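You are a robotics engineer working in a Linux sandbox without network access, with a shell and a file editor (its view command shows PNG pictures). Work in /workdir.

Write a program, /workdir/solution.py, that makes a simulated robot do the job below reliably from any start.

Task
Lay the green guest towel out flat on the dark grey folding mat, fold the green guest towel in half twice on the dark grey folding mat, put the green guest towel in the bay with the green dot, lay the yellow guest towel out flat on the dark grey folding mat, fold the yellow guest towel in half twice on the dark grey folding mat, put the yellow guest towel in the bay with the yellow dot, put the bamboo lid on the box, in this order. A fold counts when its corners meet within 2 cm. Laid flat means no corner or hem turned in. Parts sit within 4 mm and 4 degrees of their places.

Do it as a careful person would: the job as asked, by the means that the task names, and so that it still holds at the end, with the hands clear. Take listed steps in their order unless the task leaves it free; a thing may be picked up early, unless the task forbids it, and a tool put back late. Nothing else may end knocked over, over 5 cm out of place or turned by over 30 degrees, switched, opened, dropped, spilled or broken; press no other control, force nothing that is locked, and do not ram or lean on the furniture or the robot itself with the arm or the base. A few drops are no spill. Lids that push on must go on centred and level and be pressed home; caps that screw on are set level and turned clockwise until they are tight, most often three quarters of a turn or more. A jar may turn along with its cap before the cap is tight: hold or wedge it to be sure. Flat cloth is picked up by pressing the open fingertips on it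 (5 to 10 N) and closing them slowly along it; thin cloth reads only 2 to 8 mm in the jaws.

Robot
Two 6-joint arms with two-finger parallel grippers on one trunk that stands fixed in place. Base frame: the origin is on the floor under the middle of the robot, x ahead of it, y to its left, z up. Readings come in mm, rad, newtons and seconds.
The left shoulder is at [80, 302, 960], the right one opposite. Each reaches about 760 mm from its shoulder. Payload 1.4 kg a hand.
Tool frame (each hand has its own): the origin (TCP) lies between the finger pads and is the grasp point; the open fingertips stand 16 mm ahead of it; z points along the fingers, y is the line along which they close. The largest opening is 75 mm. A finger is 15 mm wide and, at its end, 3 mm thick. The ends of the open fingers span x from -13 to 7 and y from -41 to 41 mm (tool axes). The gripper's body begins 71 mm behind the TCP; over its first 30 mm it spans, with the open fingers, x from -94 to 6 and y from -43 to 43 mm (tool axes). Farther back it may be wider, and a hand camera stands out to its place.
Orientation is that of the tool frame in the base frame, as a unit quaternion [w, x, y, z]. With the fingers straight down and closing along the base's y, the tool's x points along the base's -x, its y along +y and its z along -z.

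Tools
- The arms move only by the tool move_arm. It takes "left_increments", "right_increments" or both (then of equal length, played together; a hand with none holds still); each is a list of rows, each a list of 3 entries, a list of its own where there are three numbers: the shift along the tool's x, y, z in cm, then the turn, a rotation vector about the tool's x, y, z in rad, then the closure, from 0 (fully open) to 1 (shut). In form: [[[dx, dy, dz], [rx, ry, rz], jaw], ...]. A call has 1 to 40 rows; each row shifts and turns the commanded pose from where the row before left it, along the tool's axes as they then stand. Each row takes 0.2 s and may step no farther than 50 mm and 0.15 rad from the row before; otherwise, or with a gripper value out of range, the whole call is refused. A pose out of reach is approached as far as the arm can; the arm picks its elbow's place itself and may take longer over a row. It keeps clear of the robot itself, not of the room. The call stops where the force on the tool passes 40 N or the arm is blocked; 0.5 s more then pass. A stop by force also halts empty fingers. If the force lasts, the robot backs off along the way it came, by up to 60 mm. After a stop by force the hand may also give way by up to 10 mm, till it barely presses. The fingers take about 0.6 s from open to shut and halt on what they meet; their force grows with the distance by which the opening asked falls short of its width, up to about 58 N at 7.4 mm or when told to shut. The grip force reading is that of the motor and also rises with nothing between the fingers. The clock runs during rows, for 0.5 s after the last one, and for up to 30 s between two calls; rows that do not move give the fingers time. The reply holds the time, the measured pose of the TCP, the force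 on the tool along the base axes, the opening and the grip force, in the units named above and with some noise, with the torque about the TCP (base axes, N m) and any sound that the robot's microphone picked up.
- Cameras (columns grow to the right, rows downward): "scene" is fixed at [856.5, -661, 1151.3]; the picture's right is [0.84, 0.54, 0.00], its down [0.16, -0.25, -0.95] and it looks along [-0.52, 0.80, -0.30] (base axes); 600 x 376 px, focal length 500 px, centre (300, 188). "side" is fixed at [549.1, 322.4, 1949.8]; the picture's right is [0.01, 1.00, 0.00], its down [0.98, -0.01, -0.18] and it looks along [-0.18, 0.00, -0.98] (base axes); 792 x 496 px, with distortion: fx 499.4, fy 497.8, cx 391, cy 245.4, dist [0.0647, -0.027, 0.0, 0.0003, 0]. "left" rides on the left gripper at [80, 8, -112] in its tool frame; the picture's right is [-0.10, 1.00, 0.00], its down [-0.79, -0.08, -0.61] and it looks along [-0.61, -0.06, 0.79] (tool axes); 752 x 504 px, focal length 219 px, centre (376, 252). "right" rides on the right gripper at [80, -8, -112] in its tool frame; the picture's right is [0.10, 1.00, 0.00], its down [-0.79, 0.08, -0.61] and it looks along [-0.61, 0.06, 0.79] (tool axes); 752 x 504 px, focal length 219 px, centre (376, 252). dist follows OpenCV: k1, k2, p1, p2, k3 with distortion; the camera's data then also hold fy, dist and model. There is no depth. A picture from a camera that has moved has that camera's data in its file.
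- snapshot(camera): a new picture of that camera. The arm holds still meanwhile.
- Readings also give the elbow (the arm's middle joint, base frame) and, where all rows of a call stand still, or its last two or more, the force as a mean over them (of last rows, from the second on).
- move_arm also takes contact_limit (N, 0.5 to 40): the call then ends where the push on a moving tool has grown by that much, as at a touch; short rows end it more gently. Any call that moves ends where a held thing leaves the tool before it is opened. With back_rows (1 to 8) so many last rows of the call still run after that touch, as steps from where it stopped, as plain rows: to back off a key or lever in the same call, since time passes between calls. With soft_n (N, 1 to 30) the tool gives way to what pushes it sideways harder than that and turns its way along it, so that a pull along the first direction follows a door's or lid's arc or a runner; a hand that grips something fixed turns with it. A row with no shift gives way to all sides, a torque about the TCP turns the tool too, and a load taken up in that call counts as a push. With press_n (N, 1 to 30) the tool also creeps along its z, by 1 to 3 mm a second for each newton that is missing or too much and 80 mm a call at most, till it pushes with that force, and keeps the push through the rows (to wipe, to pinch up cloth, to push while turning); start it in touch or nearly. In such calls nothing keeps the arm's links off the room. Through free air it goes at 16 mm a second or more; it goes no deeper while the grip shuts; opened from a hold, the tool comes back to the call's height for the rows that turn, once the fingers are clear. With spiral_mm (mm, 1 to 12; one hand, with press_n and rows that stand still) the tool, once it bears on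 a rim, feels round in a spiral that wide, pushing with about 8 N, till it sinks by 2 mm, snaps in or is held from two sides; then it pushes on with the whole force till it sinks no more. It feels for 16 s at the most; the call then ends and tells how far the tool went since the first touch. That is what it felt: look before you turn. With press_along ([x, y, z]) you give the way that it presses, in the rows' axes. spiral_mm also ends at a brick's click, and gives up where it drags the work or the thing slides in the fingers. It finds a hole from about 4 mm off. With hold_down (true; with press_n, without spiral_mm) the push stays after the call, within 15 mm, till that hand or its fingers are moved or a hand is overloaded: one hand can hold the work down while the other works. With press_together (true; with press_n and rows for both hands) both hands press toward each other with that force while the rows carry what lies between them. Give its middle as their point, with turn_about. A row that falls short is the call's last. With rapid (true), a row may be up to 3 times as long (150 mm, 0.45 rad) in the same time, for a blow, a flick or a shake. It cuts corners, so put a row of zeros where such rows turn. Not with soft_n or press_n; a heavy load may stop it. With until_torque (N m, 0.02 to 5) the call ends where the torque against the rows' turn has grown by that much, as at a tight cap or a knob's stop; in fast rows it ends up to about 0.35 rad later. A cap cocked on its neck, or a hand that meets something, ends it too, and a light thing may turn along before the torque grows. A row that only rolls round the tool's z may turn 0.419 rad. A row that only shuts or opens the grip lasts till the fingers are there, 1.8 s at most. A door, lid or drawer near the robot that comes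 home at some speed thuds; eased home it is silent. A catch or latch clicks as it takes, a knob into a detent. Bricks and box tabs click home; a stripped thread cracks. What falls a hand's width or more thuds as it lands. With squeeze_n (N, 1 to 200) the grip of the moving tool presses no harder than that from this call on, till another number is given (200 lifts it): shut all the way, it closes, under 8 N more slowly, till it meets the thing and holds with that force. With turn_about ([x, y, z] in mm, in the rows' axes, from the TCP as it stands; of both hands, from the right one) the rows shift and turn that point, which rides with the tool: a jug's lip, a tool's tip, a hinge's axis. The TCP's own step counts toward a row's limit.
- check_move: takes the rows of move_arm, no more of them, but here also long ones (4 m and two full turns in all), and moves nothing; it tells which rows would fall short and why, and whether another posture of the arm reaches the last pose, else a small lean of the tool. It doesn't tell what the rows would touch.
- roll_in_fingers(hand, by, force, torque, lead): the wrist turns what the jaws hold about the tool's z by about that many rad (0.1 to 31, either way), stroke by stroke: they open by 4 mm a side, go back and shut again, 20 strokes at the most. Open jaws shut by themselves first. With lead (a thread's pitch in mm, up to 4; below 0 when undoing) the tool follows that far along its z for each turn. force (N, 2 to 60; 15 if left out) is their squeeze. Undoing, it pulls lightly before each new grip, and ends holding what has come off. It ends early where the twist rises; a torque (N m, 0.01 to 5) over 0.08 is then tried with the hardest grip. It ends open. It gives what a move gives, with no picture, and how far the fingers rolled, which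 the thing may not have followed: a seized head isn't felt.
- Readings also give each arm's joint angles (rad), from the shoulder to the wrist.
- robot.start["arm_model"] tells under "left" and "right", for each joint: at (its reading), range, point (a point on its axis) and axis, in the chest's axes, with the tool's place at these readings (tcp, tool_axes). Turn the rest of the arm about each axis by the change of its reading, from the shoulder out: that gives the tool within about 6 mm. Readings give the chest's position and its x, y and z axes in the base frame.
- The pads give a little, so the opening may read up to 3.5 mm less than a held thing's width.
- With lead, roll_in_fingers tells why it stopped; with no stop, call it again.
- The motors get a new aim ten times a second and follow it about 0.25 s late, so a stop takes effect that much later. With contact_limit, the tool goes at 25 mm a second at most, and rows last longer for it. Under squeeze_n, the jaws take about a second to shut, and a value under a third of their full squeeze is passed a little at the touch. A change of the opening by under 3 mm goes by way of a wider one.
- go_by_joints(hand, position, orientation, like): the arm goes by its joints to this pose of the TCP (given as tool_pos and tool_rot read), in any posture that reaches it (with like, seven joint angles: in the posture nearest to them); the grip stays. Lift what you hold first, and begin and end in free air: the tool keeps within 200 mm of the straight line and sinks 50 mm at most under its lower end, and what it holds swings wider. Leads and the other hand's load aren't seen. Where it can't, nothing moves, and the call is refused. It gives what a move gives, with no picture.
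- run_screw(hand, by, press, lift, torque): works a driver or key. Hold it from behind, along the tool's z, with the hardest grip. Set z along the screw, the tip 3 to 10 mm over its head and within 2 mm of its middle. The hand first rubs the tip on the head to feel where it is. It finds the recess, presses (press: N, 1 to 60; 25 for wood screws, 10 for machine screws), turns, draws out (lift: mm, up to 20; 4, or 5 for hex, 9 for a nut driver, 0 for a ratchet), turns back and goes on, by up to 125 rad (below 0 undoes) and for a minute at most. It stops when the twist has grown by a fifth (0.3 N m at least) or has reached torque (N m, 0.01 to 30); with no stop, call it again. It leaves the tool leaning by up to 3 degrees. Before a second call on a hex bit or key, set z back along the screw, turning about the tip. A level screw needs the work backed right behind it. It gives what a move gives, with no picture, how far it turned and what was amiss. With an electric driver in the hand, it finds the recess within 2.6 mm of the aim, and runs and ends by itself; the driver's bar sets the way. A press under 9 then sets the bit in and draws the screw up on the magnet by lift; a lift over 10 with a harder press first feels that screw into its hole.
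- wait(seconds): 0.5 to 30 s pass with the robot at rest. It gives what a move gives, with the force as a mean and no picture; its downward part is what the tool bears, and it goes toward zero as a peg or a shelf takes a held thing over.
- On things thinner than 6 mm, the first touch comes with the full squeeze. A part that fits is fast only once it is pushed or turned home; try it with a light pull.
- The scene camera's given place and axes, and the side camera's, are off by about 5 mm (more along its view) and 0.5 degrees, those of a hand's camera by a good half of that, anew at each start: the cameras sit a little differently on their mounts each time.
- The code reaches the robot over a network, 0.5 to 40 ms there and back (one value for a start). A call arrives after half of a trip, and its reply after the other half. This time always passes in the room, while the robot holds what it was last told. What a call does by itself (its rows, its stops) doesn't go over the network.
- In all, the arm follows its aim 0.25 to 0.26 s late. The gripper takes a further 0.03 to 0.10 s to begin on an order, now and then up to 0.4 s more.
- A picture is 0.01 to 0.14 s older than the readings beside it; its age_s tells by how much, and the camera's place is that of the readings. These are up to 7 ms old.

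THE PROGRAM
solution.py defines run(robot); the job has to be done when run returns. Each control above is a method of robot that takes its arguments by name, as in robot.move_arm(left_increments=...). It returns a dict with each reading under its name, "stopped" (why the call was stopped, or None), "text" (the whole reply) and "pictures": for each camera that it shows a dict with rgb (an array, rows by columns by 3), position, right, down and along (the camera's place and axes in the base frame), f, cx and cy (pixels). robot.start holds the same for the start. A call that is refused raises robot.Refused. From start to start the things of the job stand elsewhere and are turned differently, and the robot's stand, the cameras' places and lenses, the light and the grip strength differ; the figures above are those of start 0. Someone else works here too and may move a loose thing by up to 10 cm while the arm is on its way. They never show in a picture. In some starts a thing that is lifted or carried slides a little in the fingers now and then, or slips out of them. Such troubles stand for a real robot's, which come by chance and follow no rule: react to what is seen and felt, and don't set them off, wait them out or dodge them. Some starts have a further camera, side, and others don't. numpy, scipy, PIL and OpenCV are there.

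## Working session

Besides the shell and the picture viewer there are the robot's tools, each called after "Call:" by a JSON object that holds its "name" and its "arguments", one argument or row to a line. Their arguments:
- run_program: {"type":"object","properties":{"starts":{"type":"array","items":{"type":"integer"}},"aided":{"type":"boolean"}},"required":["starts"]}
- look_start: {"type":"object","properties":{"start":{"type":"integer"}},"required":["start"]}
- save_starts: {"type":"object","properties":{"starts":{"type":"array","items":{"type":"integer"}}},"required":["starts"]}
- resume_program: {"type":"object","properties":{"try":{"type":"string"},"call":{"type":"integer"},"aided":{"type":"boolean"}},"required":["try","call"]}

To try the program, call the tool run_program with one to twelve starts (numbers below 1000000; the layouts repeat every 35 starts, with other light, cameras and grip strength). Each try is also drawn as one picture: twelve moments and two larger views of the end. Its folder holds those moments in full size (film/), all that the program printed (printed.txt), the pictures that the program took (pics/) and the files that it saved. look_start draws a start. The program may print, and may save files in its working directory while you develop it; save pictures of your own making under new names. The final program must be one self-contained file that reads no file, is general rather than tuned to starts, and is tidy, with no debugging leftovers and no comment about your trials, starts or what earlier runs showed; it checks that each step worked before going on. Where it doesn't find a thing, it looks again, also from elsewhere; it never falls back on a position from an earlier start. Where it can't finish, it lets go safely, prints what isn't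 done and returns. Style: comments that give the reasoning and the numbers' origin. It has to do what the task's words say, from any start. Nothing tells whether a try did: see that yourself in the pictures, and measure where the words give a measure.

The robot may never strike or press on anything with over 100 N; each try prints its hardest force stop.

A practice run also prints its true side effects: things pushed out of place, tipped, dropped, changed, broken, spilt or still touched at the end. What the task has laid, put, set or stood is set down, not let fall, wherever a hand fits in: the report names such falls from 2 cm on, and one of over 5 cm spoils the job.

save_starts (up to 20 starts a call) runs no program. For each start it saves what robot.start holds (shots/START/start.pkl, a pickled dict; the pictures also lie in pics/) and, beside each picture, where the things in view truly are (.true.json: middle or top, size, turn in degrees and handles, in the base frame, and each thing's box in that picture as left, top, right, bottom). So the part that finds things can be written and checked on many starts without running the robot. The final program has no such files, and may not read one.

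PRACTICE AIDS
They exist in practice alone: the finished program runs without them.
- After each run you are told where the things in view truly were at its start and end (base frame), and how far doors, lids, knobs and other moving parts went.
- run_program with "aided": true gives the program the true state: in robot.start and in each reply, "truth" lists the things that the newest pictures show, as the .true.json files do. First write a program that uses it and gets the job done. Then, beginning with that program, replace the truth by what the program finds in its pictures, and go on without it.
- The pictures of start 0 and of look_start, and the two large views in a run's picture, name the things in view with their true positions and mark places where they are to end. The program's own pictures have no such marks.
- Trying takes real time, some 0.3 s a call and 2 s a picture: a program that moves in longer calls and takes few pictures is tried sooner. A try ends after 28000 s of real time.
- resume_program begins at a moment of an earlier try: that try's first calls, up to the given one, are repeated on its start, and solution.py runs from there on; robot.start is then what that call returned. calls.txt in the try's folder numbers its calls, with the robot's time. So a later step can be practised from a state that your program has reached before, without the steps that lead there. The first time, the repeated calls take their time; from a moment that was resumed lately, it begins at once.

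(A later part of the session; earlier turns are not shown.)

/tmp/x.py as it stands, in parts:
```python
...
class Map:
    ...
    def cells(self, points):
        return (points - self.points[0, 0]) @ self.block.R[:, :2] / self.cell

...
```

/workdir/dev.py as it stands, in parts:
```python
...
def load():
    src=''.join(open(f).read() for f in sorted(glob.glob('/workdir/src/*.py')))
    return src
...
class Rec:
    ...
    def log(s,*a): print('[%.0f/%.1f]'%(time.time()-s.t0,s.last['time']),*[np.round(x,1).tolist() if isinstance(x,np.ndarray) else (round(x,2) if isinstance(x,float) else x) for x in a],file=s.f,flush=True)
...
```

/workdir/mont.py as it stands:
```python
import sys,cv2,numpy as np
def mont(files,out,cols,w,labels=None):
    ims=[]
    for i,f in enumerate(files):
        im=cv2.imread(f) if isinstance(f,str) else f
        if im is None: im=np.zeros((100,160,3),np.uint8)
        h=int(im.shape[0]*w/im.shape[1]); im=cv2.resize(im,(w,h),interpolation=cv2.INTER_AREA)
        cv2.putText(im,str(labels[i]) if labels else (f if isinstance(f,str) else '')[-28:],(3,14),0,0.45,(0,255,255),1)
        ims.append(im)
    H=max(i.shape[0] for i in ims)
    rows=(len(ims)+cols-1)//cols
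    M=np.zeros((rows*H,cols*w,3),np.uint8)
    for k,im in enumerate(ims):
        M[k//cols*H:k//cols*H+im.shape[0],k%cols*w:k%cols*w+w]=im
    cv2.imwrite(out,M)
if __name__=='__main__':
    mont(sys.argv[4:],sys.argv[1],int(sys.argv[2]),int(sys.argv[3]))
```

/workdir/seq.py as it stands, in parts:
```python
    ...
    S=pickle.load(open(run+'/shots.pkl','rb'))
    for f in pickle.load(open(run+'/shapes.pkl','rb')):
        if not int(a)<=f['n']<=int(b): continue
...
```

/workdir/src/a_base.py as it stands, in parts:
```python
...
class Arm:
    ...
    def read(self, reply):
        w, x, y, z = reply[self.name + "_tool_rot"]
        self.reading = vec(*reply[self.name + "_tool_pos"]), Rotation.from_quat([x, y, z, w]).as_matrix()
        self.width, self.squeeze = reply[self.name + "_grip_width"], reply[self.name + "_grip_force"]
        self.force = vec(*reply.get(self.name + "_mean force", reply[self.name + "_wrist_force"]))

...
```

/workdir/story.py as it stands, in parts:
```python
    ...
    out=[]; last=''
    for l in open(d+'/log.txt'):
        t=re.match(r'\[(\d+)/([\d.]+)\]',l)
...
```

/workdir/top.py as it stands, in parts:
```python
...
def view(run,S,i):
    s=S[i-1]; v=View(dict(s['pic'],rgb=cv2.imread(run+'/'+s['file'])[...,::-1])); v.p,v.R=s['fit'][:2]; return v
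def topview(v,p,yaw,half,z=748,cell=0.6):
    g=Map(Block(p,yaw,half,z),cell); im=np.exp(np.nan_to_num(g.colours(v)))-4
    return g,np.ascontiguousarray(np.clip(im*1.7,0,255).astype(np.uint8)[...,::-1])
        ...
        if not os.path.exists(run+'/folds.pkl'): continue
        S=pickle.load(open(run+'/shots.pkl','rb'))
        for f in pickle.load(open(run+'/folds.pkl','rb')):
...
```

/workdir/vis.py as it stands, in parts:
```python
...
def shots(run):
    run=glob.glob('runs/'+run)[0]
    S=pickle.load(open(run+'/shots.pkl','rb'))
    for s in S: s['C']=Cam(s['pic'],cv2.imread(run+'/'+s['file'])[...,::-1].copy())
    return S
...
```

View /workdir/view/a.png

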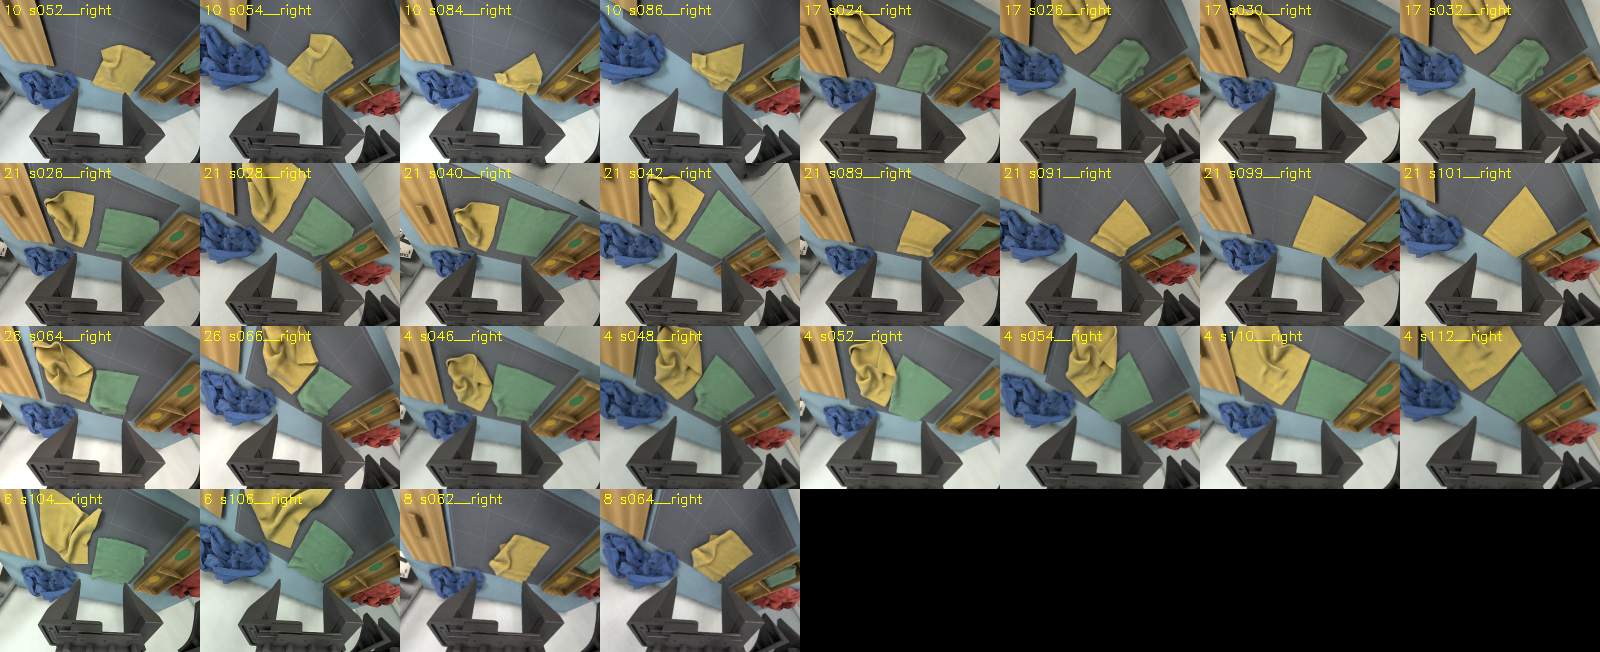

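```bash
cd /workdir; python - <<'EOF'
import glob,re,pickle
from dev import *
from mont import mont
from top import view,topview
ims=[];lab=[]
for run in sorted(glob.glob('runs/061*')):
    L=open(run+'/log.txt').read().split('\n'); S=pickle.load(open(run+'/shots.pkl','rb')); F={f['n']:f for f in pickle.load(open(run+'/shapes.pkl','rb'))}
    if run.endswith('25'): continue
    for l,nx in zip(L,L[1:]):
        m=re.search(r'SHAPE (\d+) .*area ([\d.]+) (\w+) open ([\d.]+) top (\d+)(.*) at (.*)',l)
        if m and float(m[2])>0.87 and 'choice' in nx:
            f=F[int(m[1])]; g,im=topview(view(run,S,f['views'][0]),f['C'].mean(0),np.pi,(175,175),745,1.0)
            for k,c in enumerate(g.cells(f['C'])): cv2.circle(im,(int(c[1]),int(c[0])),3,(0,0,255),-1)
            ims.append(im); lab.append('%s#%s %s %s %s%s'%(run[14:],m[1],m[2],m[3][0],m[7].replace(' ',''),' sq' if m[6] else ''))
mont(ims,'view/a.png',8,200,lab)
EOF
grep -h "SHAPE" runs/061*/log.txt | grep -c .; grep -h -A2 taut runs/061*/log.txt | grep -E "taut|SHAPE" | cut -d']' -f2- | sed 's/far-left.*at/at/' | paste - - | awk '$10>0.85' | sed 's/  */ /g' | cut -c1-110 | head -60
```

```text
256
 taut 208.41 237.93 1.0	 SHAPE 3 #88 green area 1.05 whole open 0.99 top 753 at [4, 1]
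 taut 117.94 152.06 -1.0	 SHAPE 5 #204 yellow area 0.91 whole open 0.87 top 771 at [58, 13]
 taut 207.32 235.93 1.0	 SHAPE 6 #227 yellow area 0.99 whole open 0.95 top 762 at [4, 7]
 SHAPE 7 #238 yellow area 1.04 whole open 1.0 top 749 at [-2, 12]	 taut 138.89 172.29 -1.0
 SHAPE 9 #374 yellow area 0.60 PART open 0.57 top 779 at [81, 32]	 taut 185.32 214.72 1.0
 SHAPE 10 #394 yellow area 1.00 whole open 0.96 top 757 at [-46, -27]	 SHAPE 11 #406 yellow area 1.03 whole op
 taut 176.14 209.3 -1.0	 SHAPE 14 #562 yellow area 0.99 whole open 0.95 top 765 at [3, 13]
 SHAPE 15 #572 yellow area 1.01 whole open 0.98 top 762 at [18, -8]	 taut 212.1 236.34 1.0
 SHAPE 17 #606 yellow area 1.00 whole open 0.96 top 757 at [5, 2]	 SHAPE 18 #617 yellow area 1.01 whole open 0
 taut 204.57 234.55 -1.0	 SHAPE 2 #59 green area 1.01 whole open 0.95 top 758 at [4, 2]
 taut 192.62 216.86 -1.0	 SHAPE 3 #107 green area 1.04 whole open 0.97 top 752 at [23, -15]
 SHAPE 4 #118 green area 1.05 whole open 0.97 top 750 at [22, -13]	 taut 125.22 157.12 -1.0
 SHAPE 7 #231 yellow area 0.69 whole open 0.66 top 771 at [44, -24]	 taut 219.55 255.65 1.0
 SHAPE 8 #252 yellow area 1.01 whole open 0.98 top 754 at [12, 0]	 SHAPE 9 #262 yellow area 1.05 whole open 1.
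 taut 200.76 234.12 1.0	 SHAPE 12 #412 yellow area 0.91 whole open 0.88 top 771 at [6, -15]
 SHAPE 13 #423 yellow area 1.02 whole open 0.98 top 749 at [-4, -19]	 taut 200.8 231.32 1.0
 SHAPE 17 #569 yellow area 0.60 whole open 0.57 top 775 at [-30, -16]	 taut 207.3 239.83 -1.0
 SHAPE 18 #588 yellow area 0.99 whole open 0.94 top 758 at [16, 9]	 SHAPE 19 #599 yellow area 1.05 whole open 
 taut 202.67 225.36 1.0	 SHAPE 6 #172 green area 1.01 whole open 0.95 top 756 at [6, -3]
 SHAPE 7 #183 green area 1.05 whole open 0.99 top 756 at [3, -5]	 taut 116.61 149.53 -1.0
 SHAPE 15 #439 green area 0.66 whole open 0.64 top 770 at [32, 21]	 taut 136.55 173.87 1.0
 SHAPE 17 #488 green area 1.03 whole open 0.98 top 756 at [-21, 5]	 taut 150.67 186.73 -1.0
 SHAPE 20 #533 green area 0.44 whole open 0.65 top 787 at [73, -37]	 taut 168.65 198.54 1.0
 SHAPE 21 #551 green area 0.90 whole open 0.85 top 768 at [-81, 0]	 taut 171.21 203.32 1.0
 SHAPE 22 #572 green area 0.89 whole open 0.84 top 773 at [-53, 5]	 taut 123.14 159.51 -1.0
 SHAPE 23 #596 green area 0.33 whole open 0.66 top 784 at [70, -25]	 taut 161.31 190.62 1.0
 SHAPE 24 #620 green area 0.45 PART open 0.43 top 781 at [-71, 30]	 taut 198.06 233.52 -1.0
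 SHAPE 2 #64 green area 0.89 whole open 0.84 top 774 at [15, -8]	 taut 171.68 197.98 1.0
 SHAPE 3 #83 green area 0.85 whole open 0.8 top 777 at [-29, -29]	 taut 188.09 214.15 1.0
 SHAPE 4 #108 green area 1.00 whole open 0.94 top 767 at [14, -7]	 SHAPE 5 #123 green area 1.08 PART open 1.0 
 taut 206.3 235.53 1.0	 SHAPE 6 #147 green area 1.04 whole open 0.97 top 754 at [4, 5]
 taut 160.96 193.73 -1.0	 SHAPE 9 #275 green area 0.95 whole open 0.87 top 774 at [47, -18]
 taut 228.71 254.88 1.0	 SHAPE 10 #297 green area 1.05 whole open 0.99 top 751 at [5, 10]
 SHAPE 15 #443 green area 0.94 whole open 0.84 top 762 at [57, -22]	 taut 209.07 235.19 1.0
 SHAPE 18 #485 green area 1.04 whole open 0.98 top 749 at [9, 5]	 taut 129.97 162.44 -1.0
 SHAPE 21 #615 green area 0.45 PART open 0.42 top 780 at [95, 11]	 taut 153.55 190.31 -1.0
 SHAPE 3 #70 green area 0.44 whole open 0.4 top 797 at [80, -27]	 taut 149.46 183.67 1.0
 SHAPE 4 #91 green area 0.56 whole open 0.53 top 792 at [-51, -38]	 taut 145.65 181.88 -1.0
 SHAPE 5 #128 green area 0.91 PART open 0.86 top 765 at [43, 21]	 taut 211.5 235.66 -1.0
 SHAPE 6 #148 green area 1.04 whole open 0.97 top 752 at [9, 3]	 taut 146.19 182.92 1.0
 SHAPE 7 #236 green area 0.99 whole open 0.95 top 765 at [-22, -18]	 SHAPE 8 #248 green area 1.07 whole open 1
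 taut 193.86 216.34 -1.0	 SHAPE 16 #492 yellow area 0.98 whole open 0.94 top 757 at [4, -11]
 taut 180.2 212.86 1.0	 SHAPE 17 #514 yellow area 0.94 whole open 0.9 top 768 at [-10, 2]
 SHAPE 18 #528 yellow area 1.01 PART open 0.98 top 750 at [10, 30]	 taut 138.49 176.05 -1.0
 SHAPE 19 #548 yellow area 0.70 whole open 0.68 top 787 at [42, -28]	 taut 147.9 184.38 1.0
 SHAPE 20 #570 yellow area 0.91 PART open 0.87 top 765 at [-33, 14]	 taut 143.96 177.09 -1.0
 SHAPE 21 #605 yellow area 0.72 whole open 0.69 top 778 at [65, 9]	 taut 175.49 198.28 -1.0
 SHAPE 22 #635 yellow area 0.84 whole open 0.81 top 775 at [53, 0]	 taut 182.88 212.17 -1.0
 SHAPE 24 #688 yellow area 0.92 PART open 0.89 top 776 at [16, 10]	 taut 129.57 165.32 -1.0
 SHAPE 2 #65 green area 0.63 whole open 0.59 top 781 at [54, 7]	 taut 164.56 199.1 1.0
 SHAPE 3 #83 green area 0.93 whole open 0.87 top 766 at [-41, -20]	 taut 152.06 184.28 -1.0
 SHAPE 4 #106 green area 0.78 PART open 0.73 top 786 at [46, 25]	 taut 147.52 181.54 -1.0
 SHAPE 5 #127 green area 0.63 whole open 0.57 top 784 at [57, 3]	 taut 154.74 182.59 1.0
 SHAPE 7 #166 green area 0.78 PART open 0.76 top 782 at [-43, 43]	 taut 184.53 211.61 1.0
 SHAPE 8 #196 green area 1.02 whole open 0.96 top 751 at [5, 2]	 SHAPE 9 #208 green area 1.05 whole open 0.99 
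 taut 207.07 237.37 -1.0	 SHAPE 2 #59 green area 1.03 whole open 0.97 top 750 at [-1, 0]
 SHAPE 3 #69 green area 1.06 whole open 0.99 top 748 at [3, -4]	 taut 116.58 151.68 -1.0
 SHAPE 5 #170 yellow area 0.93 whole open 0.89 top 775 at [51, 9]	 SHAPE 6 #180 yellow area 1.05 whole open 1.
 taut 211.49 236.68 -1.0	 SHAPE 10 #343 yellow area 1.01 whole open 0.97 top 752 at [8, -8]
 SHAPE 11 #353 yellow area 1.04 whole open 1.0 top 752 at [12, -12]	 taut 132.74 162.5 -1.0
```

View /workdir/view/a.png

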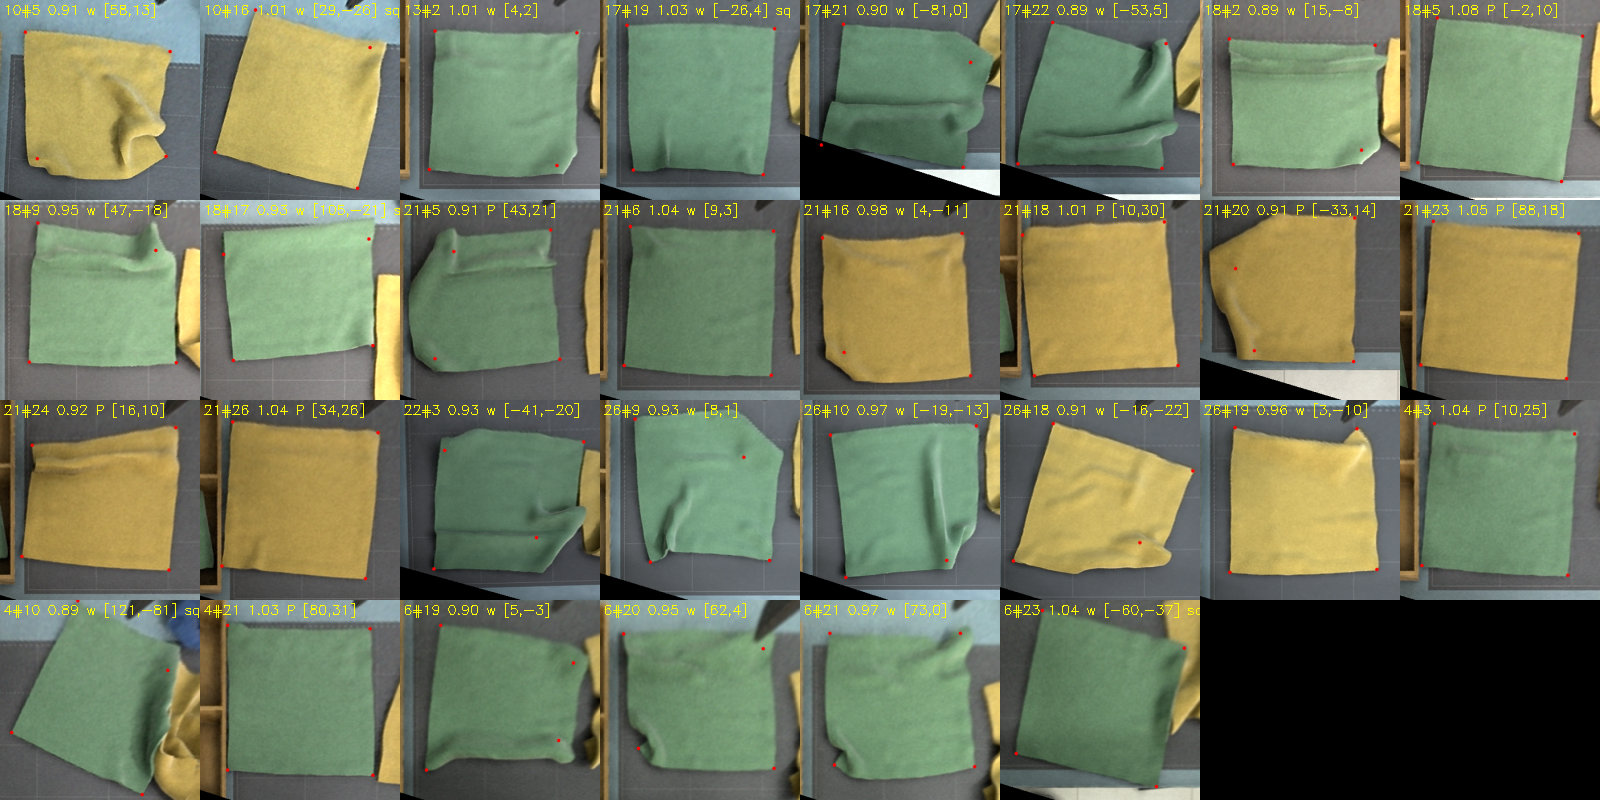

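```bash
cd /workdir; ls; wc -l src/*.py; cat solution.py; cat build.py
```

```text
__pycache__
build.py
cz.py
cz1.py
dev.py
errfit.py
ev.sh
ex2.py
ex3.py
ex4.py
ex5.py
ex6.py
f1stat.py
f2.py
f2v.py
first.py
kin.py
loc.py
mc.py
mock.py
mont.py
pics
pk.py
pk2.py
pv.sh
raw.py
runs
seq.py
shots
show.py
sol_060.py
solution.py
src
src_031
src_050
start0
story.py
summ.py
t1.py
t2.py
t3.py
t4.py
t5.py
t6.py
t7.py
t_mat.py
top.py
tv.py
view
vis.py
   243 src/a_base.py
   205 src/b_cam.py
   235 src/c_clear.py
   123 src/d_find.py
   147 src/e_cloth.py
   196 src/f_look.py
   392 src/g_flat.py
   175 src/h_fold.py
   251 src/i_pack.py
    44 src/j_job.py
  2011 total
import sys; sys.path.insert(0,'/workdir')
from dev import *
def run(robot): Dev(robot).cycle(2400)
"""src/*.py -> solution.py, without the note() statements"""
import ast, glob, re, sys
src=''.join(open(f).read() for f in sorted(glob.glob('/workdir/src/*.py')))
lines=src.split('\n'); drop=set()
for n in ast.walk(ast.parse(src)):
    if isinstance(n,ast.Expr) and isinstance(n.value,ast.Call) and isinstance(n.value.func,ast.Attribute) and n.value.func.attr=='note':
        drop|=set(range(n.lineno-1,n.end_lineno))
out='\n'.join(l for k,l in enumerate(lines) if k not in drop)
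ast.parse(out); assert '.note(' not in out
open(sys.argv[1] if len(sys.argv)>1 else '/workdir/solution.py','w').write(out)
print(len(out.split('\n')),'lines')
```

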